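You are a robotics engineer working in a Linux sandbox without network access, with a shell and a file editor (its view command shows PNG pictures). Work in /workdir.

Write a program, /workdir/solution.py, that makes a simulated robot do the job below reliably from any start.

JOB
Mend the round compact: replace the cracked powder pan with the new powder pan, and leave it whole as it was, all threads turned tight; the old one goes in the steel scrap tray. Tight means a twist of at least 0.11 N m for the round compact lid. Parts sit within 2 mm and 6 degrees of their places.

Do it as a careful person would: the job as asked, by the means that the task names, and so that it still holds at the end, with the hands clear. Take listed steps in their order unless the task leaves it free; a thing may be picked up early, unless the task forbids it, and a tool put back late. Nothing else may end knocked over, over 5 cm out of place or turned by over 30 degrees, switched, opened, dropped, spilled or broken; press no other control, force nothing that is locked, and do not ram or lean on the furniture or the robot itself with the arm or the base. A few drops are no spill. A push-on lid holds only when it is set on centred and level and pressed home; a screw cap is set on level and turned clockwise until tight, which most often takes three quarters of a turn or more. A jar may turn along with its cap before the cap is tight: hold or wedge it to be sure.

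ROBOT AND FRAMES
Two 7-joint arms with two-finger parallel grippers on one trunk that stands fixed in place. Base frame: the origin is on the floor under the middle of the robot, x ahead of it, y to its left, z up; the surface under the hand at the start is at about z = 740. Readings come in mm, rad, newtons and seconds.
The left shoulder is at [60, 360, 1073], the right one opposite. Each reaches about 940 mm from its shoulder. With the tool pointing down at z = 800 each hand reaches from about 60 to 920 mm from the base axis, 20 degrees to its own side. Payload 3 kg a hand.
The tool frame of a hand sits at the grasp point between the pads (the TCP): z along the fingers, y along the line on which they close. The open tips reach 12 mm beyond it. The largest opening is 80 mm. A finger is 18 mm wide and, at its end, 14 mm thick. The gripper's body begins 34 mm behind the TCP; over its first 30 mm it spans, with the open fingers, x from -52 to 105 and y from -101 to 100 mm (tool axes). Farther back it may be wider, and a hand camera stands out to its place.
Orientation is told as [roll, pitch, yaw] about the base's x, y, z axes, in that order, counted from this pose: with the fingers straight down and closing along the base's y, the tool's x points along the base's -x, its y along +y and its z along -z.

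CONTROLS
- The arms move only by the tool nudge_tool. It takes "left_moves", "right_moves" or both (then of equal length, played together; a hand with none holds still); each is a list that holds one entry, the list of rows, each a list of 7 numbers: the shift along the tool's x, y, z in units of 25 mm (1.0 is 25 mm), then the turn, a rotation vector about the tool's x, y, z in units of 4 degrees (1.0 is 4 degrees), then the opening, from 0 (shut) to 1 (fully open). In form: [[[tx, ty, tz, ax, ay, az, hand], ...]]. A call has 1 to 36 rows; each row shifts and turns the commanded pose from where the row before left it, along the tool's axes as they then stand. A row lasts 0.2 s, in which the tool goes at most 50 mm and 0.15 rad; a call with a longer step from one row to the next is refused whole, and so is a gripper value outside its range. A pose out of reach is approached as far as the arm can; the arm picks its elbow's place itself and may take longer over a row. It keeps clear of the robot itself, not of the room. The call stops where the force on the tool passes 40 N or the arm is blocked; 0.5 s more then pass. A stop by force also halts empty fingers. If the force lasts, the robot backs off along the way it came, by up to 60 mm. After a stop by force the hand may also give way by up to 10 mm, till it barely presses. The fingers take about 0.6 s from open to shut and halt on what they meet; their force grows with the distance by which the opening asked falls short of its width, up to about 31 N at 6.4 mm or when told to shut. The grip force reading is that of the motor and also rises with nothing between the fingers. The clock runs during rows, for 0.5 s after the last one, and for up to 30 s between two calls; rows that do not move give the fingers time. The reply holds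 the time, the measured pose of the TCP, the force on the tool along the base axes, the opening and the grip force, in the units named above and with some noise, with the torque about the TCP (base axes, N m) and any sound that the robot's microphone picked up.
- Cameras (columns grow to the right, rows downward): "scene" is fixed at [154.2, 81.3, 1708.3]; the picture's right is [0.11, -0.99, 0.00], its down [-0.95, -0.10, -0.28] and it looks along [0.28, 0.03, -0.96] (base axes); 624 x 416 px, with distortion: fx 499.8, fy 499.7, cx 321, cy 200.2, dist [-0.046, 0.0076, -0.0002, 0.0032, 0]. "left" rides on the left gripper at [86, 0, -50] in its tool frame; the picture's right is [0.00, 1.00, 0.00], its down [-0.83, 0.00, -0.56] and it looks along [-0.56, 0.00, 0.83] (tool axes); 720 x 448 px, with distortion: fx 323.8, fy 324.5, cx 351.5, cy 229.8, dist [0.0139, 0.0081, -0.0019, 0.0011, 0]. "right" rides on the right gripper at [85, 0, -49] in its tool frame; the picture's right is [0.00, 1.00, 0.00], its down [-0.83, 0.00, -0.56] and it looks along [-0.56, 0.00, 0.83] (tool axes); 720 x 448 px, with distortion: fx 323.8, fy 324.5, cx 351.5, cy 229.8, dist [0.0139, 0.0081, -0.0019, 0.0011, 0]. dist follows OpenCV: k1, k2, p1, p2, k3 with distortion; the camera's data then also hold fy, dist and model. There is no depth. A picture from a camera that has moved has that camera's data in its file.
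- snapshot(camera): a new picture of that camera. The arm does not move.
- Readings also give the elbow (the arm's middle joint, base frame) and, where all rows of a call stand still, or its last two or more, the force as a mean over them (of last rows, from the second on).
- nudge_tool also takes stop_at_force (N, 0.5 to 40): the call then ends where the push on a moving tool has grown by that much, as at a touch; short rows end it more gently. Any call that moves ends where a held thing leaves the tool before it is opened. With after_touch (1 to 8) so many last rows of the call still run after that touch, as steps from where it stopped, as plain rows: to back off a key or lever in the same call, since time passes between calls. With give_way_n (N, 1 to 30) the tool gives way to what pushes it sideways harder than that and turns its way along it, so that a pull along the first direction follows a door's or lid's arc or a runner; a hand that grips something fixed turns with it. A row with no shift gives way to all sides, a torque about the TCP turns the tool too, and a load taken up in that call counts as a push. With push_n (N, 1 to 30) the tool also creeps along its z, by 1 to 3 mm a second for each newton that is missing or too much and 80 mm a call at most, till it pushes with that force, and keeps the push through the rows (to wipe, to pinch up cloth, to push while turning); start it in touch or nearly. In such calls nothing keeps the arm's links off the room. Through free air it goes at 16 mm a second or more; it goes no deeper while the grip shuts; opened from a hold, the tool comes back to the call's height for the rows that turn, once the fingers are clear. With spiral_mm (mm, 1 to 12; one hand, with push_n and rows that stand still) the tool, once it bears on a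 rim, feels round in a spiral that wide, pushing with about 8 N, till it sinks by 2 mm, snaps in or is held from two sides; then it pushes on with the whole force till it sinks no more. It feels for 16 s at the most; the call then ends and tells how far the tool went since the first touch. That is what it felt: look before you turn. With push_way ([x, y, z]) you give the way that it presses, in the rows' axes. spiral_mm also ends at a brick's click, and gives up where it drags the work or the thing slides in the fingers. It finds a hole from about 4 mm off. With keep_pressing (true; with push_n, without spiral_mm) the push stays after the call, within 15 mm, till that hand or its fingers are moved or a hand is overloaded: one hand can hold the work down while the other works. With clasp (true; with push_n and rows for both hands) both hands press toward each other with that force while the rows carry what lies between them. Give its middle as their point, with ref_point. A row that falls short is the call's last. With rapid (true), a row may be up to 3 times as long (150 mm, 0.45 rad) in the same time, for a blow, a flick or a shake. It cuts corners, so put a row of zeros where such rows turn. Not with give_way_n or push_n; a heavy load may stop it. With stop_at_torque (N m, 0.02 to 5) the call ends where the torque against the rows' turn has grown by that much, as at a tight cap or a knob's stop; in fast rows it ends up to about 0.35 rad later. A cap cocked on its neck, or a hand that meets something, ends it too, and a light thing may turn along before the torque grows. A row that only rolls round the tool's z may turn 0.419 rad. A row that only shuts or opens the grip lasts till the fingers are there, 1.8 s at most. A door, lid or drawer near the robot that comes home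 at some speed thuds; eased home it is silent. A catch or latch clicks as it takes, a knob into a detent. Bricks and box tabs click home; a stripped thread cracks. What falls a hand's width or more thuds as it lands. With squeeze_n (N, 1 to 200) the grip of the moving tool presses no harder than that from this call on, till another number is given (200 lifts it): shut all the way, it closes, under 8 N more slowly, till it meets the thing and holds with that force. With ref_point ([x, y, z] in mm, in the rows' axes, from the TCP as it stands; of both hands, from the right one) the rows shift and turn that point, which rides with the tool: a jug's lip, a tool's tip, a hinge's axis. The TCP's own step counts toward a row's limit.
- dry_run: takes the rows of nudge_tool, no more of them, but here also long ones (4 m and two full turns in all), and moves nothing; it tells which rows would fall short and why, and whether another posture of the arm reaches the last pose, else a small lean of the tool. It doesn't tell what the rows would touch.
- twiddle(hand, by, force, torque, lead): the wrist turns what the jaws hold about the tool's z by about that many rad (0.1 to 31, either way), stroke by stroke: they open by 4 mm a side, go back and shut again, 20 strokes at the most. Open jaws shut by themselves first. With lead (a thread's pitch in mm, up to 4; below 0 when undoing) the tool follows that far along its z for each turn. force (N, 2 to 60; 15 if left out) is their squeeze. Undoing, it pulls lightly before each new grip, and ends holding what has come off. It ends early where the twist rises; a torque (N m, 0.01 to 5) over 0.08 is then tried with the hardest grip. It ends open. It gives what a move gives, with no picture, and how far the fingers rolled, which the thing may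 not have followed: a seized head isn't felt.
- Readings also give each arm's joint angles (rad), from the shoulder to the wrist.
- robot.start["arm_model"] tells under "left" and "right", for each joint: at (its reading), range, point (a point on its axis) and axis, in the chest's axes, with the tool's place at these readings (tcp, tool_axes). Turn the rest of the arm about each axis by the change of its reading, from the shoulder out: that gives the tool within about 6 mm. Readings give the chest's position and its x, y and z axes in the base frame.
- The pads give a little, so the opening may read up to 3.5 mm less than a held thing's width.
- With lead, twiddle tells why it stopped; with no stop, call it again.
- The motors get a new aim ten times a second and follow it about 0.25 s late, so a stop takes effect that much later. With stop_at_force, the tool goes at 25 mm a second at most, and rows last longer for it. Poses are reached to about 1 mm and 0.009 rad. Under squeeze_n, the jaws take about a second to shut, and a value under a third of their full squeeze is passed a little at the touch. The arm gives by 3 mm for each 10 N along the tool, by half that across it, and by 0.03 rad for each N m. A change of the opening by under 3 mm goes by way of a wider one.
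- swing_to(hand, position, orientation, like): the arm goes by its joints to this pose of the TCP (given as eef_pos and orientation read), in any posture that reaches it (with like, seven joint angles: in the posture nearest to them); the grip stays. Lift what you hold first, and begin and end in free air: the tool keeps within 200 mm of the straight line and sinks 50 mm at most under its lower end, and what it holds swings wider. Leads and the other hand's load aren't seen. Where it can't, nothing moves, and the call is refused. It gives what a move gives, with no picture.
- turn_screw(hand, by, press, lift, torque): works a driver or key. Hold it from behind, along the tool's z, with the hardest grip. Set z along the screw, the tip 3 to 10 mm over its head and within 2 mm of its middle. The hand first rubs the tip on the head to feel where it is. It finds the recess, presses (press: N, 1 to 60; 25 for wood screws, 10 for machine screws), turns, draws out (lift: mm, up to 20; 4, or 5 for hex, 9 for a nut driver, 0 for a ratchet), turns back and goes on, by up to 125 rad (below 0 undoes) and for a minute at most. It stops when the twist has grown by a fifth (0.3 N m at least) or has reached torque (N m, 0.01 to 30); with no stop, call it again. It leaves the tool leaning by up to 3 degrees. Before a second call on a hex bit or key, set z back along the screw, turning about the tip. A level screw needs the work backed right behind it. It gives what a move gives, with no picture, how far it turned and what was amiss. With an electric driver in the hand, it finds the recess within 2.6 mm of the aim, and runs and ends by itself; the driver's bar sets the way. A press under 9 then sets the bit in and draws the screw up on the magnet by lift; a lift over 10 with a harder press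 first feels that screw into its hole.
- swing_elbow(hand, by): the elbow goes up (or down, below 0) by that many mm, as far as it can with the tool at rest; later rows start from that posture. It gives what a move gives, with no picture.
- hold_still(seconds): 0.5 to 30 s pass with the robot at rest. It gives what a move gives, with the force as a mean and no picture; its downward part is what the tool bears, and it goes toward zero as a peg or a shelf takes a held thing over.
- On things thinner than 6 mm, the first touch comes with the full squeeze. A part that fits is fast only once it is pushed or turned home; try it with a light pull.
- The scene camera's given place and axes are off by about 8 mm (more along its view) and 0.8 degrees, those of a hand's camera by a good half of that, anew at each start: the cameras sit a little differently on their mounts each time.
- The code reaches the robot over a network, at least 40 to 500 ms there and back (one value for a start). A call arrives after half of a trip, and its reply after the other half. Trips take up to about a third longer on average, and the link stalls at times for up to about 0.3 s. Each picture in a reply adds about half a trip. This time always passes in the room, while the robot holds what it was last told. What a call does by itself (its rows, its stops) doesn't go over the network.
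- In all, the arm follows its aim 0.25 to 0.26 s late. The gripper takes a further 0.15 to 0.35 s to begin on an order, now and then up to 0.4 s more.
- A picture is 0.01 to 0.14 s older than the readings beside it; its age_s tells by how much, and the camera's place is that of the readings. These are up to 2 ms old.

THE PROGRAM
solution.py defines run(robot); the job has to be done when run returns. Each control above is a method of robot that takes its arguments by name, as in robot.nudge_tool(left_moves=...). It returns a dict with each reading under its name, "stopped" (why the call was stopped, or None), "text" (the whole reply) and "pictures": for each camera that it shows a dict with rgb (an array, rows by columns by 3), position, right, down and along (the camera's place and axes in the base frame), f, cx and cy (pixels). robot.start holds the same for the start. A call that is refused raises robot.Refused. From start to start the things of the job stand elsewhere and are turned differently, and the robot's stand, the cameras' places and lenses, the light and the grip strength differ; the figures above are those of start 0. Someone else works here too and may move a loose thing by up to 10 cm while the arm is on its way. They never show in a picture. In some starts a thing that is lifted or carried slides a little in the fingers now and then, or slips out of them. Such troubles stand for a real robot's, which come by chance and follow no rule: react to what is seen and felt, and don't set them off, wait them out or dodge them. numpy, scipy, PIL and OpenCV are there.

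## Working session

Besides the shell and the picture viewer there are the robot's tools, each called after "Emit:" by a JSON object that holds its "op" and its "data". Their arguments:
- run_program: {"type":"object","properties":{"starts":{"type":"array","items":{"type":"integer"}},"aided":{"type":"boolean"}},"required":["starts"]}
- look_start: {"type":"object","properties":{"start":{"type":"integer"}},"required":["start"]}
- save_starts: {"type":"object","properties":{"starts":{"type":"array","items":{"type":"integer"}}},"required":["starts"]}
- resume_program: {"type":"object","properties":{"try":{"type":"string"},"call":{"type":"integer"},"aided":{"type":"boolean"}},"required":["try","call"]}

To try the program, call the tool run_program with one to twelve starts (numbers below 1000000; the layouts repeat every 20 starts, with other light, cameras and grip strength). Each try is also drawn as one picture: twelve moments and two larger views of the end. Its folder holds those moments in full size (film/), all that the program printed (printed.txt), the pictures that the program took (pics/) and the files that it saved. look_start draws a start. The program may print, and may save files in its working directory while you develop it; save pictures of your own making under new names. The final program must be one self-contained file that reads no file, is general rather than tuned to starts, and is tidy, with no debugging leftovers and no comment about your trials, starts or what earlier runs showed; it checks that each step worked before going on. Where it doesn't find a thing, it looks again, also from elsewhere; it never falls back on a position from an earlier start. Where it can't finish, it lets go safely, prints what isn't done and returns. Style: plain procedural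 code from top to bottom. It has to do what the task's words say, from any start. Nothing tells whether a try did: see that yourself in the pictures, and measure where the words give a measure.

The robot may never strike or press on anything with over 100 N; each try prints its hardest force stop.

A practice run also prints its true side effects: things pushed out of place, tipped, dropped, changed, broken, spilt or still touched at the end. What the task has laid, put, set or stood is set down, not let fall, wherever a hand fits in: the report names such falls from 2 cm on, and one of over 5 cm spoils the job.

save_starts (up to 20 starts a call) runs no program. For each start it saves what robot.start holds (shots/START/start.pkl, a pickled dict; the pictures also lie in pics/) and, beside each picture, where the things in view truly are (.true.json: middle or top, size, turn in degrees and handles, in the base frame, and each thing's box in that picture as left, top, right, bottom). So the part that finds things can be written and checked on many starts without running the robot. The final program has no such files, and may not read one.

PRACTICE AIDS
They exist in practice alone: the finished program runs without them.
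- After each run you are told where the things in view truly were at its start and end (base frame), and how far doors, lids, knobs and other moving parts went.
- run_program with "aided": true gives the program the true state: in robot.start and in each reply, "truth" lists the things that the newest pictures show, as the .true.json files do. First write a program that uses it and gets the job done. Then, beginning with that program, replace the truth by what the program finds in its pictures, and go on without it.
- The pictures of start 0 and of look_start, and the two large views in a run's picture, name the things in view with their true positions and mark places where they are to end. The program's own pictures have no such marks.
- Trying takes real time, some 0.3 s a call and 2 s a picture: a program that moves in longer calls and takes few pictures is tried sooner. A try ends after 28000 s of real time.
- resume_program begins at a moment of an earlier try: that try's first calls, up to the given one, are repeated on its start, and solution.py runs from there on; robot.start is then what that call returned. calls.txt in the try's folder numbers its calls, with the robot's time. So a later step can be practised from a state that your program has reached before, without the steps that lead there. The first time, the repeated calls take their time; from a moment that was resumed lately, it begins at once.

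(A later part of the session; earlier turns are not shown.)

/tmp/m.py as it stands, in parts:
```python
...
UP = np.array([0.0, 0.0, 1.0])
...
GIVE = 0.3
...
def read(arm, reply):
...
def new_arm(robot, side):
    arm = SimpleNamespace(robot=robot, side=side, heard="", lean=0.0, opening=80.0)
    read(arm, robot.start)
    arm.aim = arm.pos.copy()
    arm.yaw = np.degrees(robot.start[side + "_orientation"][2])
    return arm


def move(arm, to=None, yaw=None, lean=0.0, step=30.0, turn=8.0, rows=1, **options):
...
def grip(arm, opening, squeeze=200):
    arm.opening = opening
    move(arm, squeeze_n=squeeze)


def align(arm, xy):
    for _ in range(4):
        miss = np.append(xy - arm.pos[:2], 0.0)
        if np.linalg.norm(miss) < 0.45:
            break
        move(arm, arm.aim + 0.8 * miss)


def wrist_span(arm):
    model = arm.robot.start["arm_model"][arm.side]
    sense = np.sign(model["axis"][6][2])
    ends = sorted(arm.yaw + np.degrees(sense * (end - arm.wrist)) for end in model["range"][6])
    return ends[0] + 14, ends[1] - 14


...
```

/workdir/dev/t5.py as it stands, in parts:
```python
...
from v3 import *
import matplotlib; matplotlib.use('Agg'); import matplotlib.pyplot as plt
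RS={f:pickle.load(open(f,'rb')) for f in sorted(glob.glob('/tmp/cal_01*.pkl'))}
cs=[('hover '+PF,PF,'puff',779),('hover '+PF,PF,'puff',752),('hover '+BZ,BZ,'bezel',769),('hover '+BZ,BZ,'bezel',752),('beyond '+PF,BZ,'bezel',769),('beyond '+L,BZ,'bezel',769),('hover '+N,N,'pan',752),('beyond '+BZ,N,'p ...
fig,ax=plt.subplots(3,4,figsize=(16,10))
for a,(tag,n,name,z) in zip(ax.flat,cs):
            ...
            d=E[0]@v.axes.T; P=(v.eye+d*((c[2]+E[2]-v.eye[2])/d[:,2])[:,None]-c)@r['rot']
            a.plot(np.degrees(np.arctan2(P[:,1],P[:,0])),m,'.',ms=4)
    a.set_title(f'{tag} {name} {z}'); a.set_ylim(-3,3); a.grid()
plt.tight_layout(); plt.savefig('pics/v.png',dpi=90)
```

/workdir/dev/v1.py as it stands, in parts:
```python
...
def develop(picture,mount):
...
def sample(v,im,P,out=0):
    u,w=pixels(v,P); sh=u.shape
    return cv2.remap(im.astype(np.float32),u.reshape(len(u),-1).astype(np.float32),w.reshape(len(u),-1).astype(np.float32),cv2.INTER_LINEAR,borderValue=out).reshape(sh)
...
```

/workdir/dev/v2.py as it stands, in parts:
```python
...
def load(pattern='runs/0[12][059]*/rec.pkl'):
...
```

View /workdir/pics/v.png

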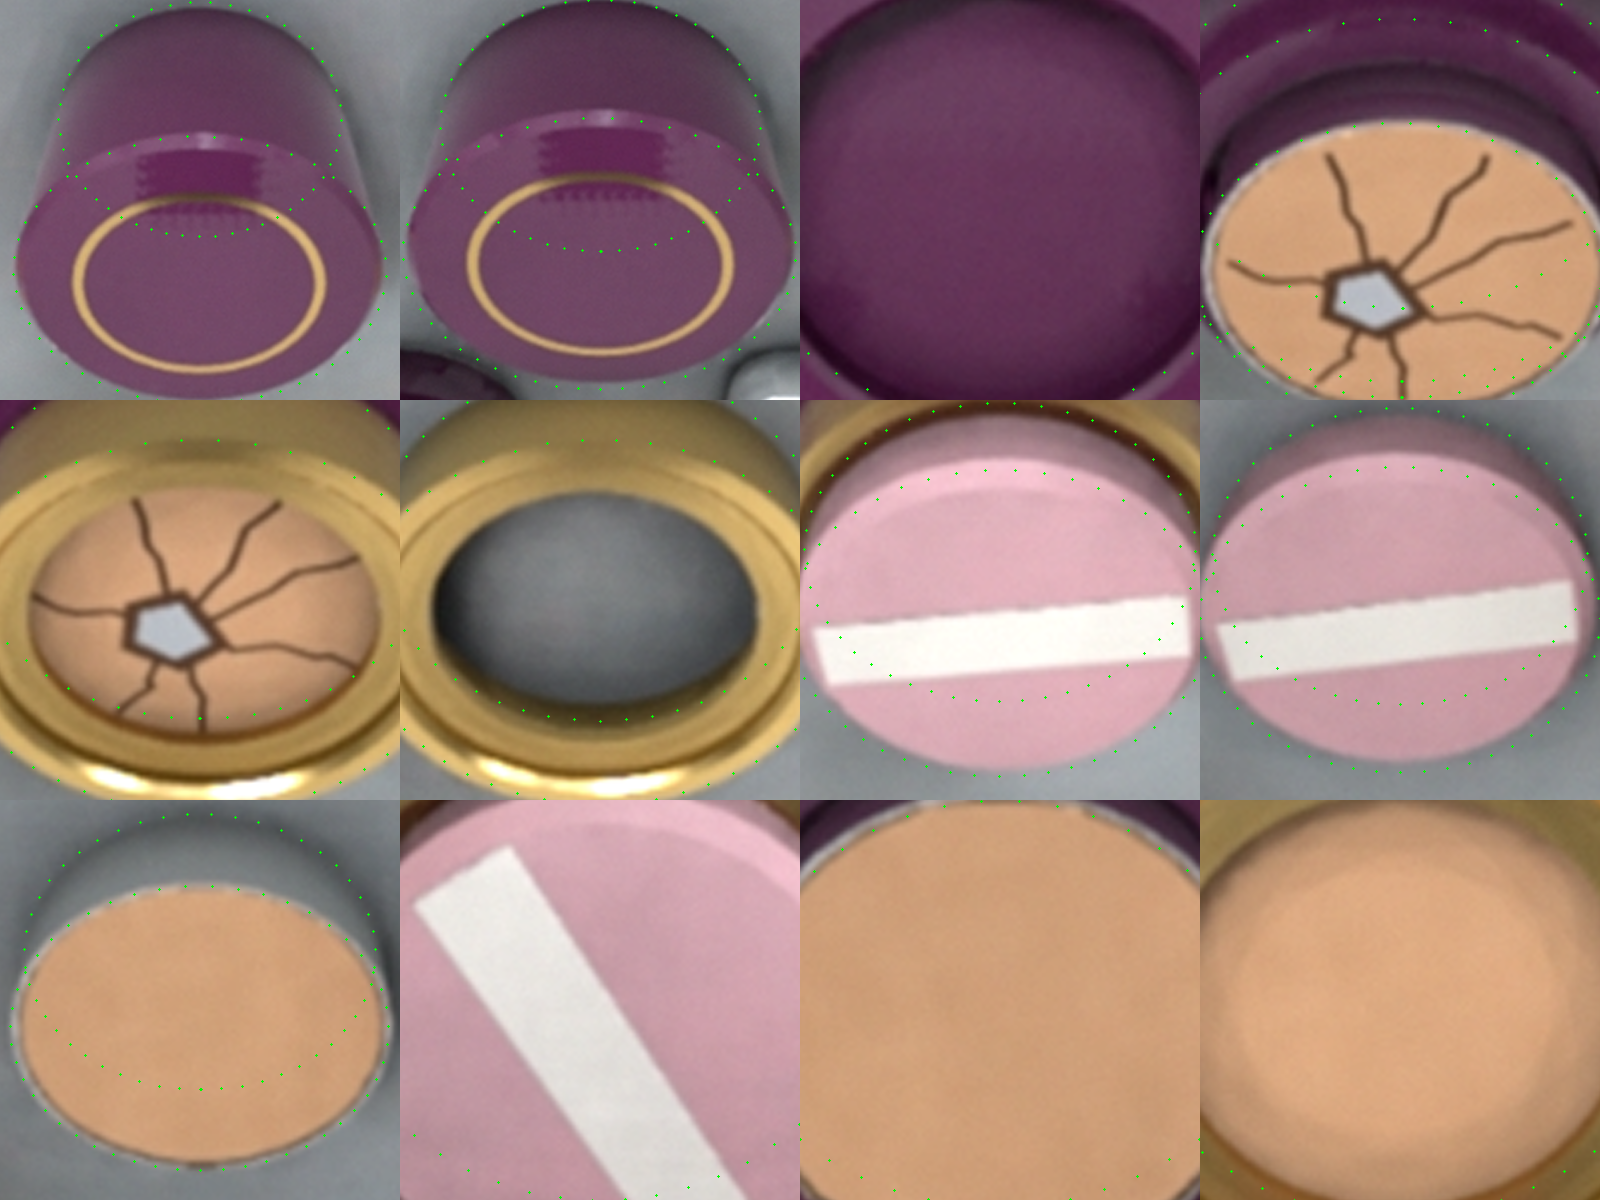

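```bash
cd /workdir; python3 - <<'E'
s=open('dev/t5.py').read()
s=s.replace("import matplotlib; matplotlib.use('Agg'); import matplotlib.pyplot as plt\n","")
s=s.replace("fig,ax=plt.subplots(3,4,figsize=(16,10))","ax=[np.full((240,360,3),255,np.uint8) for _ in cs]").replace("ax.flat","ax")
s=s.replace("a.plot(np.degrees(np.arctan2(P[:,1],P[:,0])),m,'.',ms=4)","[cv2.circle(a,(int(180+x),int(120-40*y)),1,(200,0,0),-1) for x,y in zip(np.degrees(np.arctan2(P[:,1],P[:,0])),m)]")
s=s.replace("a.set_title(f'{tag} {name} {z}'); a.set_ylim(-3,3); a.grid()","cv2.putText(a,f'{tag[:18]} {name} {z}',(3,14),0,.45,(0,0,0)); a[::40]//=2; a[:,::90]//=2; a[120]=0; a[:,0]=0")
s=s.replace("plt.tight_layout(); plt.savefig('pics/v.png',dpi=90)","cv2.imwrite('pics/v.png',np.vstack([np.hstack(ax[i:i+4]) for i in (0,4,8)]))")
open('dev/t5.py','w').write(s)
E
python3 dev/t5.py
```

```text
(no output)
```

View /workdir/pics/v.png

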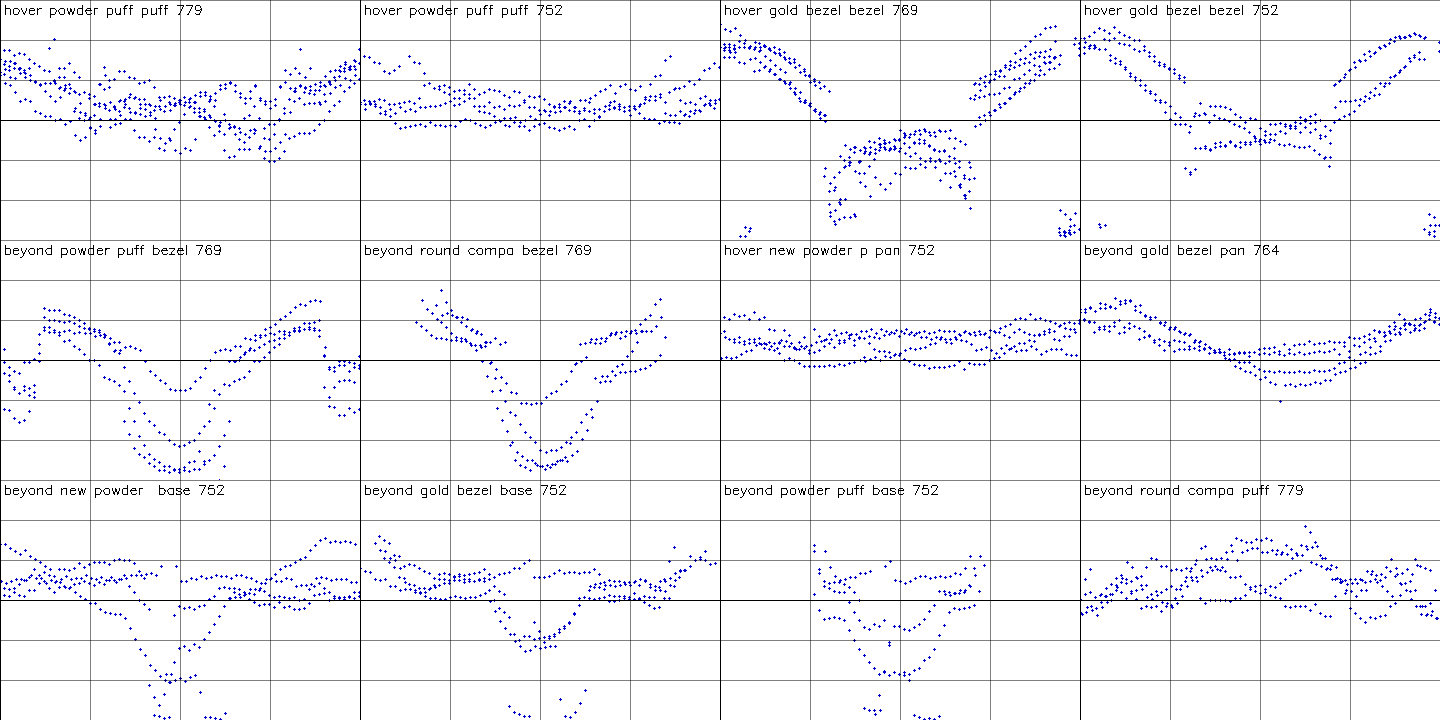

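```bash
cd /workdir; cat > dev/e3.py <<'E'
T = {}
def LOG(*a): pass
LID, BASE = 'round compact lid', 'round compact base'
def C(n): return np.array(T[n]['centre'], float)
def tell(arm, tag, pic=True):
    if pic: T.update({x['name']: x for x in arm.robot.snapshot(camera=arm.side)['truth'] if 'centre' in x})
    print(tag, round(arm.yaw), 'z %.1f F %.0f T %.2f w %.0f' % (arm.pos[2] - GIVE * 0, arm.load, arm.twist, arm.width), 'S' if arm.stopped else '', arm.heard, *(('lid', T[LID]['yaw'], 'base', T[BASE]['yaw'], C(BASE)[:2] - arm.pos[:2].round(), C(LID)[2]) if pic else ())); arm.heard = ''
def onto(arm, yaw):
    move(arm, [*arm.aim[:2], 817], step=5); arm.opening = 26
    move(arm, [*C(LID)[:2], 817], yaw, turn=22); align(arm, C(LID)[:2])
    move(arm, arm.aim - 12 * UP, step=2.5, stop_at_force=3)
def run(robot):
    T.update({x['name']: x for x in robot.start['truth'] if 'centre' in x})
    arms = {s: new_arm(robot, s) for s in ('left', 'right')}
    c = C(LID); side = 'left' if c[1] > -20 else 'right'; arm = arms[side]; sg = 1 if side == 'right' else -1
    move(arms['left' if side == 'right' else 'right'], [380, 480 * sg, 1070], 0, 0)
    move(arm, [*c[:2], 900], 0); move(arm, [*c[:2], 830]); tell(arm, 'start')
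    lo, hi = wrist_span(arm)
    for k in range(3):
        onto(arm, lo); move(arm, rows=4, push_n=20); tell(arm, 'on', False)
        if k == 0:
            for j in range(2): move(arm, yaw=arm.yaw + 12, rows=2, push_n=20); tell(arm, 'ccw', False)
        move(arm, yaw=lo + (290 if k < 2 else 120), turn=14, push_n=20 if k == 0 else 12); tell(arm, 'ccw')
    move(arm, [*arm.aim[:2], 817], step=5); arm.opening = 76; move(arm, [*C(LID)[:2], 817], 0, turn=22)
    move(arm, [*C(LID)[:2], 791.5], step=5); grip(arm, 0); move(arm, arm.aim + 12 * UP, step=5); tell(arm, 'lifted')
    move(arm, arm.aim - 16 * UP, step=1.25, stop_at_force=2.5); move(arm, rows=4, push_n=6); tell(arm, 'set', False); move(arm, [*arm.aim[:2], arm.pos[2]]); grip(arm, 76); tell(arm, 'free')
    for k in range(3):
        onto(arm, hi); move(arm, rows=3, push_n=12); tell(arm, 'on', False)
        move(arm, yaw=hi - 260, turn=10, push_n=12, stop_at_torque=0.08); tell(arm, 'cw')
        if arm.stopped: break
    move(arm, rows=4, push_n=20)
    for j in range(4): move(arm, yaw=arm.yaw - 9, rows=2, push_n=20); tell(arm, 'tight', j % 2)
    move(arm, arm.aim + 40 * UP, step=5); tell(arm, 'end')
E
sed -e '/elif abs(arm.load) < 3:/,+1d' dev/motion.py > /tmp/m.py; cat /tmp/m.py dev/e3.py > solution.py
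```

```text
(no output)
```

Emit:
{"op": "run_program", "data": {"starts": [8,1,12], "aided": true}}

```text
start 8: the program ran to its end; ended at 102 s after 69 calls; force stops 0; side effects: none; picture: runs/021_start8/film.png
truly, at the start (base frame, mm): round compact base middle [645.0, -150.0, 760.0], turned -46.0 degrees; new powder pan middle [504.0, -288.0, 758.0], turned 9.0 degrees; round compact lid middle [645.0, -150.0, 780.0], turned -46.0 degrees; scrap tray top [596.0, -9.0, 756.0], turned 12.0 degrees; steel scrap tray middle [596.0, -9.0, 759.0], turned 12.0 degrees; repairs work board middle [584.0, -67.0, 746.0], turned -86.0 degrees
truly, at the end (base frame, mm): round compact base middle [653.0, -143.0, 760.0], turned -53.0 degrees; new powder pan middle [504.0, -288.0, 758.0], turned 9.0 degrees; round compact lid middle [653.0, -143.0, 780.0], turned 99.0 degrees; scrap tray top [596.0, -8.0, 756.0], turned 12.0 degrees; repairs work board middle [584.0, -66.0, 746.0], turned -86.0 degrees; steel scrap tray middle [596.0, -8.0, 759.0], turned 12.0 degrees; compact leaflet middle [922.0, -47.0, 873.0], turned -91.0 degrees
start 0 z 830.9 F 1 T -0.01 w 80   lid -46.0 base -46.0 [-1.  1.] 780.0
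on -81 z 807.9 F 21 T 0.00 w 27  
ccw -69 z 808.0 F 20 T -0.17 w 27  
ccw -57 z 808.0 F 20 T -0.05 w 27  
ccw 209 z 809.9 F 23 T -0.03 w 27   lid -117.0 base -43.0 [0. 0.] 782.0
on -81 z 809.7 F 20 T 0.00 w 26  
ccw 209 z 811.8 F 13 T 0.02 w 27   lid 172.0 base -42.0 [0. 1.] 784.0
on -81 z 811.7 F 20 T 0.03 w 26  
ccw 39 z 811.8 F 11 T 0.05 w 26   lid -70.0 base -41.0 [0. 0.] 784.0
lifted 0 z 800.7 F -0 T 0.02 w 58   lid -69.0 base -41.0 [-1. -2.] 796.0
set 0 z 788.5 F 7 T -0.03 w 58  
free 0 z 787.5 F 0 T -0.01 w 76   lid -69.0 base -42.0 [-1.  0.] 784.0
on 219 z 811.7 F 13 T 0.02 w 26  
cw -41 z 810.1 F 11 T -0.01 w 26   lid 32.0 base -43.0 [1. 1.] 782.0
on 219 z 810.1 F 12 T 0.03 w 26  
cw -41 z 808.3 F 11 T 0.00 w 26   lid 133.0 base -44.0 [0. 0.] 780.0
on 219 z 808.3 F 13 T 0.02 w 26  
cw 209 z 808.4 F 1 T 0.03 w 26 S  lid 116.0 base -43.0 [0. 0.] 780.0
tight 200 z 807.9 F 18 T 0.18 w 26  
tight 191 z 807.9 F 19 T 0.14 w 26   lid 103.0 base -49.0 [-1.  1.] 780.0
tight 182 z 808.0 F 20 T 0.15 w 26  
tight 173 z 808.0 F 20 T 0.14 w 26   lid 100.0 base -52.0 [-2.  2.] 780.0
end 173 z 838.4 F 1 T 0.01 w 26   lid 99.0 base -53.0 [1. 3.] 780.0

start 1: the program ran to its end; ended at 127 s after 74 calls; force stops 0; side effects: none; picture: runs/021_start1/film.png
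truly, at the start (base frame, mm): round compact base middle [378.0, -9.0, 760.0], turned -121.0 degrees; new powder pan middle [391.0, -160.0, 758.0], turned 150.0 degrees; round compact lid middle [378.0, -9.0, 780.0], turned -121.0 degrees; scrap tray top [497.0, 64.0, 756.0], turned -172.0 degrees; black sock tray middle [585.0, -425.0, 757.0], turned -90.0 degrees; steel scrap tray middle [497.0, 64.0, 759.0], turned -172.0 degrees; repairs work board middle [445.0, 40.0, 746.0], turned -90.0 degrees; compact leaflet middle [742.0, -32.0, 873.0], turned -89.0 degrees; white guest towel middle [546.0, -650.0, 757.0]
truly, at the end (base frame, mm): round compact base middle [385.0, -16.0, 760.0], turned -126.0 degrees; new powder pan middle [391.0, -160.0, 758.0], turned 150.0 degrees; round compact lid middle [385.0, -16.0, 780.0], turned 26.0 degrees; repairs work board middle [445.0, 40.0, 746.0], turned -90.0 degrees; steel scrap tray middle [497.0, 64.0, 759.0], turned -172.0 degrees; compact leaflet middle [742.0, -32.0, 873.0], turned -89.0 degrees; pink face cloth middle [356.0, -665.0, 761.0]; black sock tray middle [585.0, -425.0, 757.0], turned -90.0 degrees; white guest towel middle [546.0, -650.0, 757.0]
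start 0 z 829.3 F 0 T 0.04 w 80   lid -121.0 base -121.0 [0. 1.] 780.0
on -253 z 808.0 F 19 T 0.06 w 26  
ccw -241 z 807.9 F 20 T -0.08 w 26  
ccw -229 z 808.0 F 19 T -0.05 w 26  
ccw 37 z 810.0 F 20 T 0.04 w 26   lid 168.0 base -118.0 [0. 0.] 782.0
on -253 z 810.0 F 19 T 0.00 w 26  
ccw 37 z 811.9 F 12 T 0.04 w 26   lid 96.0 base -118.0 [0. 1.] 784.0
on -253 z 811.5 F 20 T -0.01 w 26  
ccw -133 z 811.7 F 12 T 0.00 w 26   lid -144.0 base -117.0 [-1.  0.] 784.0
lifted 0 z 802.2 F -0 T 0.03 w 57   lid -144.0 base -117.0 [0. 0.] 796.0
set 0 z 790.5 F 5 T 0.00 w 57  
free 0 z 789.7 F 0 T 0.01 w 76   lid -144.0 base -117.0 [0. 0.] 784.0
on 47 z 811.7 F 12 T -0.03 w 26  
cw -213 z 810.0 F 13 T 0.02 w 26   lid -44.0 base -118.0 [ 0. -1.] 782.0
on 47 z 810.3 F 13 T 0.04 w 26  
cw -213 z 808.2 F 14 T -0.03 w 26   lid 57.0 base -119.0 [1. 0.] 780.0
on 47 z 808.4 F 13 T -0.01 w 26  
cw 41 z 808.6 F 2 T -0.02 w 26 S  lid 43.0 base -118.0 [ 0. -2.] 780.0
tight 32 z 808.0 F 22 T 0.05 w 26  
tight 23 z 808.0 F 20 T 0.26 w 26   lid 30.0 base -122.0 [0. 0.] 780.0
tight 14 z 808.0 F 20 T 0.05 w 26  
tight 5 z 808.0 F 20 T 0.25 w 26   lid 26.0 base -126.0 [1. 1.] 780.0
end 5 z 838.9 F 0 T -0.03 w 26   lid 26.0 base -126.0 [ 2. -1.] 780.0

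start 12: the program crashed; ended at 70 s after 43 calls; force stops 0; side effects: none; picture: runs/021_start12/film.png
truly, at the start (base frame, mm): round compact base middle [361.0, 5.0, 760.0], turned -53.0 degrees; new powder pan middle [404.0, -149.0, 758.0], turned -136.0 degrees; round compact lid middle [361.0, 5.0, 780.0], turned -53.0 degrees; scrap tray top [501.0, 124.0, 756.0], turned -17.0 degrees; steel scrap tray middle [501.0, 124.0, 759.0], turned -17.0 degrees; repairs work board middle [478.0, 44.0, 746.0], turned -91.0 degrees; compact leaflet middle [829.0, 103.0, 873.0], turned -105.0 degrees; black sock tray middle [635.0, -375.0, 757.0], turned -90.0 degrees
truly, at the end (base frame, mm): round compact base middle [364.0, 6.0, 760.0], turned -45.0 degrees; new powder pan middle [404.0, -149.0, 758.0], turned -136.0 degrees; round compact lid middle [364.0, 6.0, 784.0], turned -77.0 degrees; scrap tray top [501.0, 124.0, 756.0], turned -17.0 degrees; repairs work board middle [478.0, 44.0, 746.0], turned -91.0 degrees; steel scrap tray middle [501.0, 124.0, 759.0], turned -17.0 degrees; pink face cloth middle [406.0, -615.0, 761.0]; white guest towel middle [596.0, -600.0, 757.0]; black sock tray middle [635.0, -375.0, 757.0], turned -90.0 degrees
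start 0 z 830.0 F 1 T -0.01 w 80   lid -53.0 base -53.0 [-1.  0.] 780.0
on -253 z 808.0 F 18 T 0.03 w 26  
ccw -241 z 808.0 F 20 T -0.07 w 26  
ccw -229 z 808.0 F 20 T 0.00 w 26  
ccw 37 z 809.8 F 19 T 0.03 w 26   lid -124.0 base -51.0 [ 1. -1.] 782.0
on -253 z 809.7 F 20 T 0.02 w 26  
ccw 37 z 812.0 F 10 T 0.01 w 26   lid 165.0 base -49.0 [1. 0.] 784.0
on -253 z 811.7 F 20 T -0.02 w 26  
ccw -133 z 811.9 F 11 T -0.06 w 26   lid -77.0 base -45.0 [ 0. -1.] 784.0
lifted 0 z 803.5 F 0 T 0.00 w 57   lid -77.0 base -45.0 [-1.  0.] 796.0
set 0 z 791.6 F 5 T -0.06 w 57  
free 0 z 791.6 F 0 T -0.01 w 76   lid -77.0 base -45.0 [-1. 10.] 784.0
Traceback (most recent call last):
  File "solution.py", line 122, in run
    onto(arm, hi); move(arm, rows=3, push_n=12); tell(arm, 'on', False)
    ~~~~^^^^^^^^^
  File "solution.py", line 104, in onto
    move(arm, [*C(LID)[:2], 817], yaw, turn=22); align(arm, C(LID)[:2])
    ~~~~^^^^^^^^^^^^^^^^^^^^^^^^^^^^^^^^^^^^^^^
  File "solution.py", line 53, in move
    rep = arm.robot.nudge_tool(**{arm.side + "_moves": [table[first:first + 36]]}, **options)
Refused: row 1 steps farther than a row can; nothing moved
```

```bash
cd /workdir; tail -14 runs/021_start12/calls.txt | cut -c1-330; ls runs/021_start12/pics; python3 - <<'E'
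import cv2,glob,numpy as np
f=sorted(glob.glob('runs/021_start12/pics/*left.png'))[-3:]
cv2.imwrite('pics/v.png',np.hstack([cv2.imread(x) for x in f[-2:]]))
E
```

```text
29 51.7 s nudge_tool
30 51.9 s snapshot
31 53.1 s nudge_tool
32 55.3 s nudge_tool
33 57.2 s nudge_tool
34 59.2 s nudge_tool
35 60.6 s nudge_tool
36 60.8 s snapshot
37 64.0 s nudge_tool
38 65.5 s nudge_tool
39 66.5 s nudge_tool
40 67.8 s nudge_tool
41 68.0 s snapshot
42 70.1 s nudge_tool
000_left.json
000_left.png
000_right.json
000_right.png
000_scene.json
000_scene.png
005_left.json
005_left.png
020_left.json
020_left.png
029_left.json
029_left.png
038_left.json
038_left.png
045_left.json
045_left.png
051_left.json
051_left.png
```

View /workdir/pics/v.png

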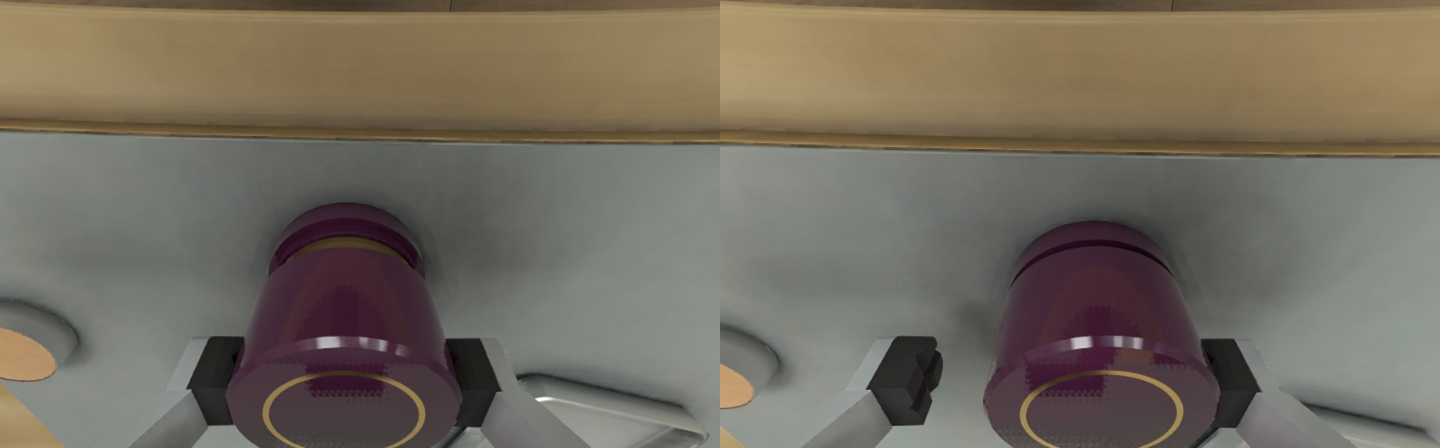

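```bash
cd /workdir; cat > solution.py <<'E'
import numpy as np
def show(tag, r):
    print(tag, r['time_s'], r['left_eef_pos'], r['left_wrist_force'], r['left_gripper_width'], r['left_finger_force'], [l for l in r['text'].split('\n') if not l.startswith(('left_', 'right_', 'chest', 'time_s'))])
def truth(robot):
    print([(x['name'][-4:], x['centre'], x['tilt']) for x in robot.snapshot(camera='left')['truth'] if 'compact ' in x['name'] and 'round' in x['name']])
def run(robot):
    show('start', robot.start)
    show('open', robot.nudge_tool(left_moves=[[[0, 0, 0, 0, 0, 0, 76 / 80]]], squeeze_n=200)); truth(robot)
    show('wait', robot.nudge_tool(left_moves=[[[0, 0, 0, 0, 0, 0, 76 / 80]] * 3]))
    for k in range(3):
        show('up', robot.nudge_tool(left_moves=[[[0, 0, -0.2, 0, 0, 0, 76 / 80]]])); truth(robot)
E
```

```text
(no output)
```

Emit:
{"op": "resume_program", "data": {"try": "021_start12", "call": 39, "aided": true}}

```text
start 12: the program ran to its end; ended at 72 s after 9 calls; force stops 0; side effects: none; picture: runs/022_start12/film.png
truly, at the start (base frame, mm): round compact base middle [361.0, 5.0, 760.0], turned -53.0 degrees; new powder pan middle [404.0, -149.0, 758.0], turned -136.0 degrees; round compact lid middle [361.0, 5.0, 780.0], turned -53.0 degrees; scrap tray top [501.0, 124.0, 756.0], turned -17.0 degrees; steel scrap tray middle [501.0, 124.0, 759.0], turned -17.0 degrees; repairs work board middle [478.0, 44.0, 746.0], turned -91.0 degrees; compact leaflet middle [829.0, 103.0, 873.0], turned -105.0 degrees; black sock tray middle [635.0, -375.0, 757.0], turned -90.0 degrees
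truly, at the end (base frame, mm): round compact base middle [366.0, 5.0, 760.0], turned -47.0 degrees; new powder pan middle [404.0, -149.0, 758.0], turned -136.0 degrees; round compact lid middle [366.0, 5.0, 784.0], turned -77.0 degrees; scrap tray top [501.0, 124.0, 756.0], turned -17.0 degrees; repairs work board middle [478.0, 44.0, 746.0], turned -91.0 degrees; steel scrap tray middle [501.0, 124.0, 759.0], turned -17.0 degrees; pink face cloth middle [406.0, -615.0, 761.0]; white guest towel middle [596.0, -600.0, 757.0]; black sock tray middle [635.0, -375.0, 757.0], turned -90.0 degrees
start 64.9 [364.8, -3.9, 791.7] [-0.4, -0.2, -0.2] 57.1 37.9 ["left joints allow a turn about the tool's z of: [5.236, -1.92]"]
open 66.2 [365.7, -3.4, 791.6] [0.8, 0.2, 0.5] 76.0 0.0 ["left joints allow a turn about the tool's z of: [5.236, -1.92]"]
[('base', [366.0, 5.0, 760.0], 0), (' lid', [366.0, 5.0, 784.0], 0)]
wait 67.9 [365.6, -3.4, 791.6] [-0.6, -0.4, -0.9] 76.0 0.0 ["left joints allow a turn about the tool's z of: [5.236, -1.92]"]
up 68.8 [365.1, -3.6, 795.9] [0.1, 0.0, 0.3] 76.0 0.1 ["left joints allow a turn about the tool's z of: [5.236, -1.92]"]
[('base', [366.0, 5.0, 760.0], 0), (' lid', [366.0, 5.0, 784.0], 0)]
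up 70.1 [366.1, -3.1, 801.7] [-0.1, 0.8, 0.4] 76.0 0.1 ["left joints allow a turn about the tool's z of: [5.236, -1.92]"]
[('base', [366.0, 5.0, 760.0], 0), (' lid', [366.0, 5.0, 784.0], 0)]
up 71.4 [366.2, -3.1, 806.3] [0.6, -0.6, -0.3] 76.0 0.0 ["left joints allow a turn about the tool's z of: [5.236, -1.92]"]
[('base', [366.0, 5.0, 760.0], 0), (' lid', [366.0, 5.0, 784.0], 0)]
```

```bash
cd /workdir; cat > solution.py <<'E'
import numpy as np
def show(tag, r):
    print(tag, r['time_s'], r['left_eef_pos'], r['left_wrist_force'], r['left_gripper_width'], r['left_finger_force'], [l for l in r['text'].split('\n') if not l.startswith(('left', 'right', 'chest', 'time_s'))])
def truth(robot):
    print([(x['name'][-4:], x['centre'], x['tilt']) for x in robot.snapshot(camera='left')['truth'] if 'compact ' in x['name'] and 'round' in x['name']])
def run(robot):
    show('start', robot.start); truth(robot)
    for w in (55, 59, 63, 67, 76):
        show('open', robot.nudge_tool(left_moves=[[[0, 0, 0, 0, 0, 0, w / 80]]])); truth(robot)
E
```

```text
(no output)
```

Emit:
{"op": "resume_program", "data": {"try": "021_start12", "call": 39, "aided": true}}

```text
start 12: the program ran to its end; ended at 74 s after 11 calls; force stops 0; side effects: none; picture: runs/023_start12/film.png
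truly, at the start (base frame, mm): round compact base middle [361.0, 5.0, 760.0], turned -53.0 degrees; new powder pan middle [404.0, -149.0, 758.0], turned -136.0 degrees; round compact lid middle [361.0, 5.0, 780.0], turned -53.0 degrees; scrap tray top [501.0, 124.0, 756.0], turned -17.0 degrees; steel scrap tray middle [501.0, 124.0, 759.0], turned -17.0 degrees; repairs work board middle [478.0, 44.0, 746.0], turned -91.0 degrees; compact leaflet middle [829.0, 103.0, 873.0], turned -105.0 degrees; black sock tray middle [635.0, -375.0, 757.0], turned -90.0 degrees
truly, at the end (base frame, mm): round compact base middle [365.0, -3.0, 760.0], turned -48.0 degrees; new powder pan middle [404.0, -149.0, 758.0], turned -136.0 degrees; round compact lid middle [365.0, -3.0, 784.0], turned -79.0 degrees; scrap tray top [501.0, 124.0, 756.0], turned -17.0 degrees; repairs work board middle [478.0, 44.0, 746.0], turned -91.0 degrees; steel scrap tray middle [501.0, 124.0, 759.0], turned -17.0 degrees; pink face cloth middle [406.0, -615.0, 761.0]; white guest towel middle [596.0, -600.0, 757.0]; black sock tray middle [635.0, -375.0, 757.0], turned -90.0 degrees
start 64.9 [364.8, -3.9, 791.7] [-0.4, -0.2, -0.2] 57.1 37.9 []
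[('base', [365.0, -4.0, 761.0], 0), (' lid', [365.0, -4.0, 784.0], 0)]
open 66.7 [365.6, -3.5, 791.6] [0.6, 0.0, 0.5] 57.2 12.1 []
[('base', [366.0, -4.0, 761.0], 0), (' lid', [366.0, -4.0, 784.0], 0)]
open 68.5 [365.7, -3.5, 791.6] [-0.6, -0.3, -0.8] 58.8 0.4 []
[('base', [365.0, -3.0, 760.0], 0), (' lid', [365.0, -3.0, 784.0], 0)]
open 70.0 [365.6, -3.5, 791.6] [0.5, 0.0, 0.0] 63.0 0.1 []
[('base', [365.0, -3.0, 760.0], 0), (' lid', [365.0, -3.0, 784.0], 0)]
open 71.7 [365.3, -3.0, 791.5] [-0.6, 0.6, -0.3] 66.9 0.0 []
[('base', [365.0, -3.0, 760.0], 0), (' lid', [365.0, -3.0, 784.0], 0)]
open 73.2 [365.3, -3.0, 791.6] [0.0, 0.1, 0.3] 75.9 0.1 []
[('base', [365.0, -3.0, 760.0], 0), (' lid', [365.0, -3.0, 784.0], 0)]
```

```bash
cd /workdir; python3 - <<'E'
s=open('solution.py').read()
s=s[:s.index('def run')]+'''def run(robot):
    def g(ws, **o): return robot.nudge_tool(left_moves=[[[0, 0, 0, 0, 0, 0, w / 80] for w in ws]], **o)
    r = g([55, 59, 63, 76]); show('open', r); truth(robot)
    for ws in ([76], [76], [76], [55, 59, 63, 76]):
        g([0, 0]); robot.nudge_tool(left_moves=[[[0] * 7] * 4], push_n=6); r = g(ws); show(ws, r); truth(robot)
'''
open('solution.py','w').write(s)
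E
```

```text
(no output)
```

Emit:
{"op": "resume_program", "data": {"try": "021_start12", "call": 39, "aided": true}}

```text
start 12: the program ran to its end; ended at 91 s after 18 calls; force stops 0; side effects: none; picture: runs/024_start12/film.png
truly, at the start (base frame, mm): round compact base middle [361.0, 5.0, 760.0], turned -53.0 degrees; new powder pan middle [404.0, -149.0, 758.0], turned -136.0 degrees; round compact lid middle [361.0, 5.0, 780.0], turned -53.0 degrees; scrap tray top [501.0, 124.0, 756.0], turned -17.0 degrees; steel scrap tray middle [501.0, 124.0, 759.0], turned -17.0 degrees; repairs work board middle [478.0, 44.0, 746.0], turned -91.0 degrees; compact leaflet middle [829.0, 103.0, 873.0], turned -105.0 degrees; black sock tray middle [635.0, -375.0, 757.0], turned -90.0 degrees
truly, at the end (base frame, mm): round compact base middle [365.0, -2.0, 760.0], turned -48.0 degrees; new powder pan middle [404.0, -149.0, 758.0], turned -136.0 degrees; round compact lid middle [365.0, -2.0, 784.0], turned -78.0 degrees; scrap tray top [501.0, 124.0, 756.0], turned -17.0 degrees; repairs work board middle [478.0, 44.0, 746.0], turned -91.0 degrees; steel scrap tray middle [501.0, 124.0, 759.0], turned -17.0 degrees; pink face cloth middle [406.0, -615.0, 761.0]; white guest towel middle [596.0, -600.0, 757.0]; black sock tray middle [635.0, -375.0, 757.0], turned -90.0 degrees
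open 67.2 [365.7, -3.3, 791.6] [0.8, 0.2, 0.5] 76.1 0.0 []
[('base', [365.0, -1.0, 760.0], 0), (' lid', [365.0, -1.0, 784.0], 0)]
[76] 72.7 [365.2, -3.6, 791.6] [-0.5, -0.6, 0.6] 76.4 0.1 []
[('base', [365.0, 5.0, 760.0], 0), (' lid', [365.0, 5.0, 784.0], 0)]
[76] 78.4 [365.4, -4.0, 791.5] [-0.3, 0.8, 0.6] 76.2 0.0 []
[('base', [365.0, -4.0, 760.0], 0), (' lid', [365.0, -4.0, 784.0], 0)]
[76] 84.1 [365.5, -4.2, 791.5] [-0.7, 0.8, 2.1] 75.8 0.1 []
[('base', [365.0, 5.0, 760.0], 0), (' lid', [365.0, 5.0, 784.0], 0)]
[55, 59, 63, 76] 90.8 [365.7, -4.5, 791.5] [0.6, -0.6, -0.5] 75.9 0.1 []
[('base', [365.0, -2.0, 760.0], 0), (' lid', [365.0, -2.0, 784.0], 0)]
```

```bash
cd /workdir; cat > solution.py <<'E'
import numpy as np
def run(robot):
    def g(ws, **o): return robot.nudge_tool(left_moves=[[[0, 0, 0, 0, 0, 0, w / 80] for w in ws]], **o)
    def lid(): return [x for x in robot.snapshot(camera='left')['truth'] if x['name'] == 'round compact lid'][0]['centre']
    r = g([55, 59, 63, 76])
    for sq, z in ((200, 786), (200, 789), (200, 792), (200, 795), (200, 798), (200, 802), (15, 792), (200, 792), (8, 792)):
        out = []
        for k in range(4):
            r = robot.nudge_tool(left_moves=[[[0, 0, (r['left_eef_pos'][2] - z) / 25, 0, 0, 0, 76 / 80]]])
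            g([0, 0], squeeze_n=sq); robot.nudge_tool(left_moves=[[[0] * 7] * 4], push_n=6); r = g([76])
            out.append(round(lid()[1] - r['left_eef_pos'][1]))
        print(sq, z, r['left_eef_pos'][2], out)
E
```

```text
(no output)
```

Emit:
{"op": "resume_program", "data": {"try": "021_start12", "call": 39, "aided": true}}

```text
start 12: the program ran to its end; ended at 308 s after 181 calls; force stops 0; side effects: none; picture: runs/025_start12/film.png
truly, at the start (base frame, mm): round compact base middle [361.0, 5.0, 760.0], turned -53.0 degrees; new powder pan middle [404.0, -149.0, 758.0], turned -136.0 degrees; round compact lid middle [361.0, 5.0, 780.0], turned -53.0 degrees; scrap tray top [501.0, 124.0, 756.0], turned -17.0 degrees; steel scrap tray middle [501.0, 124.0, 759.0], turned -17.0 degrees; repairs work board middle [478.0, 44.0, 746.0], turned -91.0 degrees; compact leaflet middle [829.0, 103.0, 873.0], turned -105.0 degrees; black sock tray middle [635.0, -375.0, 757.0], turned -90.0 degrees
truly, at the end (base frame, mm): round compact base middle [369.0, -4.0, 760.0], turned -48.0 degrees; new powder pan middle [404.0, -149.0, 758.0], turned -136.0 degrees; round compact lid middle [369.0, -4.0, 784.0], turned -79.0 degrees; scrap tray top [502.0, 123.0, 756.0], turned -17.0 degrees; repairs work board middle [479.0, 44.0, 746.0], turned -91.0 degrees; steel scrap tray middle [502.0, 123.0, 759.0], turned -17.0 degrees; pink face cloth middle [406.0, -615.0, 761.0]; white guest towel middle [596.0, -600.0, 757.0]; black sock tray middle [635.0, -375.0, 757.0], turned -90.0 degrees
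200 786 783.8 [0, 0, 0, 0]
200 789 786.9 [0, 0, 0, 0]
200 792 789.7 [1, 0, 1, 0]
200 795 793.4 [0, 0, 0, 0]
200 798 795.9 [0, 0, 0, 0]
200 802 799.3 [0, 0, 0, 0]
15 792 789.8 [0, 0, 0, 0]
200 792 789.7 [-1, 0, 0, 0]
8 792 789.7 [0, 0, 0, 0]
```

```bash
cd /workdir; python3 - <<'E'
import pickle,numpy as np
np.set_printoptions(precision=0,suppress=True,linewidth=200)
for s in range(20):
    d=pickle.load(open(f'shots/{s}/start.pkl','rb'))
    print(s,np.array(d['left_eef_pos']),np.degrees(d['left_orientation']),np.array(d['right_eef_pos']),np.degrees(d['right_orientation']),np.array(d['chest position']))
m=d['arm_model']['left']; print({k:(v if k in('range',) else np.array(v).round(1).tolist()) for k,v in m.items() if k in('point','range')}); print([k for k in d])
E
cat > dev/t6.py <<'E'
import sys; sys.path.insert(0,'dev')
from v3 import *
CELL=2.
GRID=np.stack(np.meshgrid(np.arange(150,850,CELL),np.arange(-450,450,CELL),[0.],indexing='ij'),-1)[:,:,0]
def inset(P,c,yaw,half):
    a=np.radians(yaw); d=P[...,:2]-c[:2]
    return np.minimum(half[0]-abs(d@[np.cos(a),np.sin(a)]),half[1]-abs(d@[-np.sin(a),np.cos(a)]))
def rect(ev,half,inner,outer,yaws):
    n=int((np.hypot(*half)-outer[0])/CELL); s=np.arange(-n,n+1)*CELL; P=np.stack(np.meshgrid(s,s,indexing='ij'),-1); best=(-9,)
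    for yaw in yaws:
        d=inset(P,np.zeros(2),yaw,half); a,b=[(d>lo)&(d<hi) for lo,hi in (inner,outer)]
        sc=cv2.filter2D(ev,-1,a/a.sum()-b/b.sum(),borderType=cv2.BORDER_CONSTANT); k=np.unravel_index(sc.argmax(),sc.shape)
        if sc[k]>best[0]: best=sc[k],GRID[k],yaw
    return best
ims=[]
for f in sorted(glob.glob('/tmp/cal_0*.pkl')):
    R=pickle.load(open(f,'rb')); vs=[develop(r['pic'],np.zeros(6)) for r in R[:2]]; T=R[2]['truth']; t=time.time()
    ev=sum(sample(v,np.where(abs(v.chroma)<.15*v.light,1.,-1.),GRID+752*UP) for v in vs).clip(-1,1)
    b=rect(ev,(165,230),(0,40),(-25,0),range(-90,90,3))
    on=inset(GRID,b[1],b[2],(165,230))>-15; out=[]
    for v in vs:
        L=np.log(sample(v,v.light,GRID+765*UP,np.nan)); e=np.nan_to_num(np.hypot(*np.gradient(L)),posinf=0); e=(np.clip(e/.08,0,1)*on).astype(np.float32)
        k=rect(e,(55,55),(-1,8),(14,30),range(0,90,3)) if 0 else None
        n=rect(e,(55,55),(-1,8),(-16,-6),range(0,90,3)); tt=T['steel scrap tray']
        out.append('%.2f %s %.0f'%(n[0],(n[1][:2]-tt['centre'][:2]).round(),(n[2]-tt['yaw']+45)%90-45))
    if len(ims)<8: ims+= [(e*255).astype(np.uint8)] if len(ims)%2 else [(ev*127+127).astype(np.uint8)]
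    print(f[9:-4],'%.2f'%b[0],b[1][:2]-T['repairs work board']['centre'][:2],b[2]-90-T['repairs work board']['yaw'],out,'%.1fs'%(time.time()-t))
cv2.imwrite('pics/v.png',np.vstack([np.hstack(ims[i:i+4]) for i in (0,4)]))
E
python3 dev/t6.py
```

```text
0 [ 537.  363. 1040.] [0. 0. 0.] [ 646. -129. 1063.] [0. 0. 0.] [   0.   -0. 1073.]
1 [ 521.  183. 1090.] [0. 0. 0.] [ 577. -320. 1027.] [0. 0. 0.] [  -0.    0. 1073.]
2 [ 495.  284. 1041.] [0. 0. 0.] [ 499. -195. 1091.] [0. 0. 0.] [   0.    0. 1073.]
3 [ 637.  267. 1026.] [0. 0. 0.] [ 623. -200. 1080.] [0. 0. 0.] [  -0.    0. 1073.]
4 [ 624.  162. 1030.] [0. 0. 0.] [ 586. -311. 1052.] [0. 0. 0.] [  -0.   -0. 1073.]
5 [ 563.  235. 1091.] [0. 0. 0.] [ 636. -255.  997.] [0. 0. 0.] [  -0.    0. 1073.]
6 [ 459.  234. 1058.] [0. 0. 0.] [ 569. -270. 1078.] [0. 0. 0.] [  -0.    0. 1073.]
7 [ 584.  236. 1055.] [0. 0. 0.] [ 559. -364. 1018.] [0. 0. 0.] [  -0.    0. 1073.]
8 [ 608.  145. 1093.] [0. 0. 0.] [ 427. -343. 1078.] [0. 0. 0.] [   0.    0. 1073.]
9 [553. 179. 992.] [0. 0. 0.] [ 505. -327. 1005.] [0. 0. 0.] [  -0.    0. 1073.]
10 [ 626.  275. 1047.] [0. 0. 0.] [ 493. -167.  995.] [0. 0. 0.] [   0.   -0. 1073.]
11 [ 542.  215. 1056.] [0. 0. 0.] [ 539. -272. 1060.] [0. 0. 0.] [  -0.    0. 1073.]
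12 [579. 190. 991.] [0. 0. 0.] [ 499. -202. 1016.] [0. 0. 0.] [   0.   -0. 1073.]
13 [ 578.  145. 1052.] [0. 0. 0.] [ 553. -368.  992.] [0. 0. 0.] [  -0.   -0. 1073.]
14 [478.  83. 999.] [0. 0. 0.] [ 584. -360. 1097.] [0. 0. 0.] [  -0.    0. 1073.]
15 [ 507.  298. 1034.] [0. 0. 0.] [ 608. -143. 1025.] [0. 0. 0.] [  -0.    0. 1073.]
16 [ 596.  302. 1068.] [0. 0. 0.] [ 504. -190. 1069.] [0. 0. 0.] [   0.    0. 1073.]
17 [ 495.  286. 1040.] [0. 0. 0.] [ 651. -246. 1082.] [0. 0. 0.] [  -0.    0. 1073.]
18 [ 515.  112. 1086.] [0. 0. 0.] [ 441. -310. 1072.] [0. 0. 0.] [  -0.   -0. 1073.]
19 [ 556.  246. 1031.] [0. 0. 0.] [ 632. -219. 1035.] [0. 0. 0.] [   0.   -0. 1073.]
{'range': [[-2.86234, 2.86234], [-1.72788, 1.72788], [-2.86234, 2.86234], [0.10472, 3.03687], [-2.86234, 2.86234], [-0.57596, 3.12414], [-3.64774, 2.07694]], 'point': [[60.0, 360.0, 0.0], [60.0, 360.0, 0.0], [38.2, 362.1, 315.2], [118.4, 343.9, 320.9], [470.4, 265.4, 165.3], [470.4, 265.4, 165.3], [556.3, 246.4, 58.3]]}
['stopped', 'text', 'time_s', 'left_eef_pos', 'left_orientation', 'left_wrist_force', 'left_ft_torque', 'left_gripper_width', 'left_finger_force', 'left_joint angles', 'left_elbow', 'right_eef_pos', 'right_orientation', 'right_wrist_force', 'right_ft_torque', 'right_gripper_width', 'right_finger_force', 'right_joint angles', 'right_elbow', 'chest position', 'chest axes', 'pictures', 'arm_model']
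015_start1 1.69 [-1. -6.] 0.0 ['0.54 [-1. -4.] 1', '0.59 [ 7. -4.] 1'] 3.0s
019_start10 1.74 [-2. -7.] 0.0 ['0.48 [  2. -11.] 0', '0.52 [ -2. -15.] 9'] 2.9s
019_start12 1.68 [-2. -2.] 1.0 ['0.56 [3. 0.] -1', '0.50 [ 1. -6.] -1'] 2.9s
019_start2 1.73 [-1.  1.] 1.0 ['0.45 [-1. -1.] -8', '0.44 [ 3. -7.] 1'] 3.0s
019_start3 1.76 [1. 2.] 1.0 ['0.60 [3. 3.] -1', '0.36 [7. 9.] -1'] 3.0s
019_start4 1.61 [-7. -4.] 1.0 ['0.51 [-8. -4.] 1', '0.42 [-16. -12.] 1'] 2.9s
019_start8 1.53 [ 0. -1.] -1.0 ['0.45 [-10.   7.] 3', '0.53 [ 2. -3.] 0'] 2.9s
020_start10 1.74 [-2. -7.] 0.0 ['0.48 [  2. -11.] 0', '0.51 [  0. -17.] 6'] 2.9s
020_start12 1.67 [-2. -2.] 1.0 ['0.55 [ 5. -2.] 2', '0.50 [ 1. -6.] -1'] 2.9s
020_start5 1.67 [1. 2.] -1.0 ['0.59 [1. 6.] 1', '0.50 [ 5. -2.] -2'] 2.9s
020_start6 1.70 [1. 2.] -2.0 ['0.50 [4. 3.] -2', '0.49 [  4. -13.] -2'] 2.9s
020_start7 1.72 [ 3. -5.] 1.0 ['0.52 [1. 4.] 2', '0.59 [  3. -10.] -1'] 2.9s
020_start8 1.50 [0. 1.] -1.0 ['0.45 [-10.   7.] 3', '0.52 [ 2. -1.] 0'] 2.9s
```

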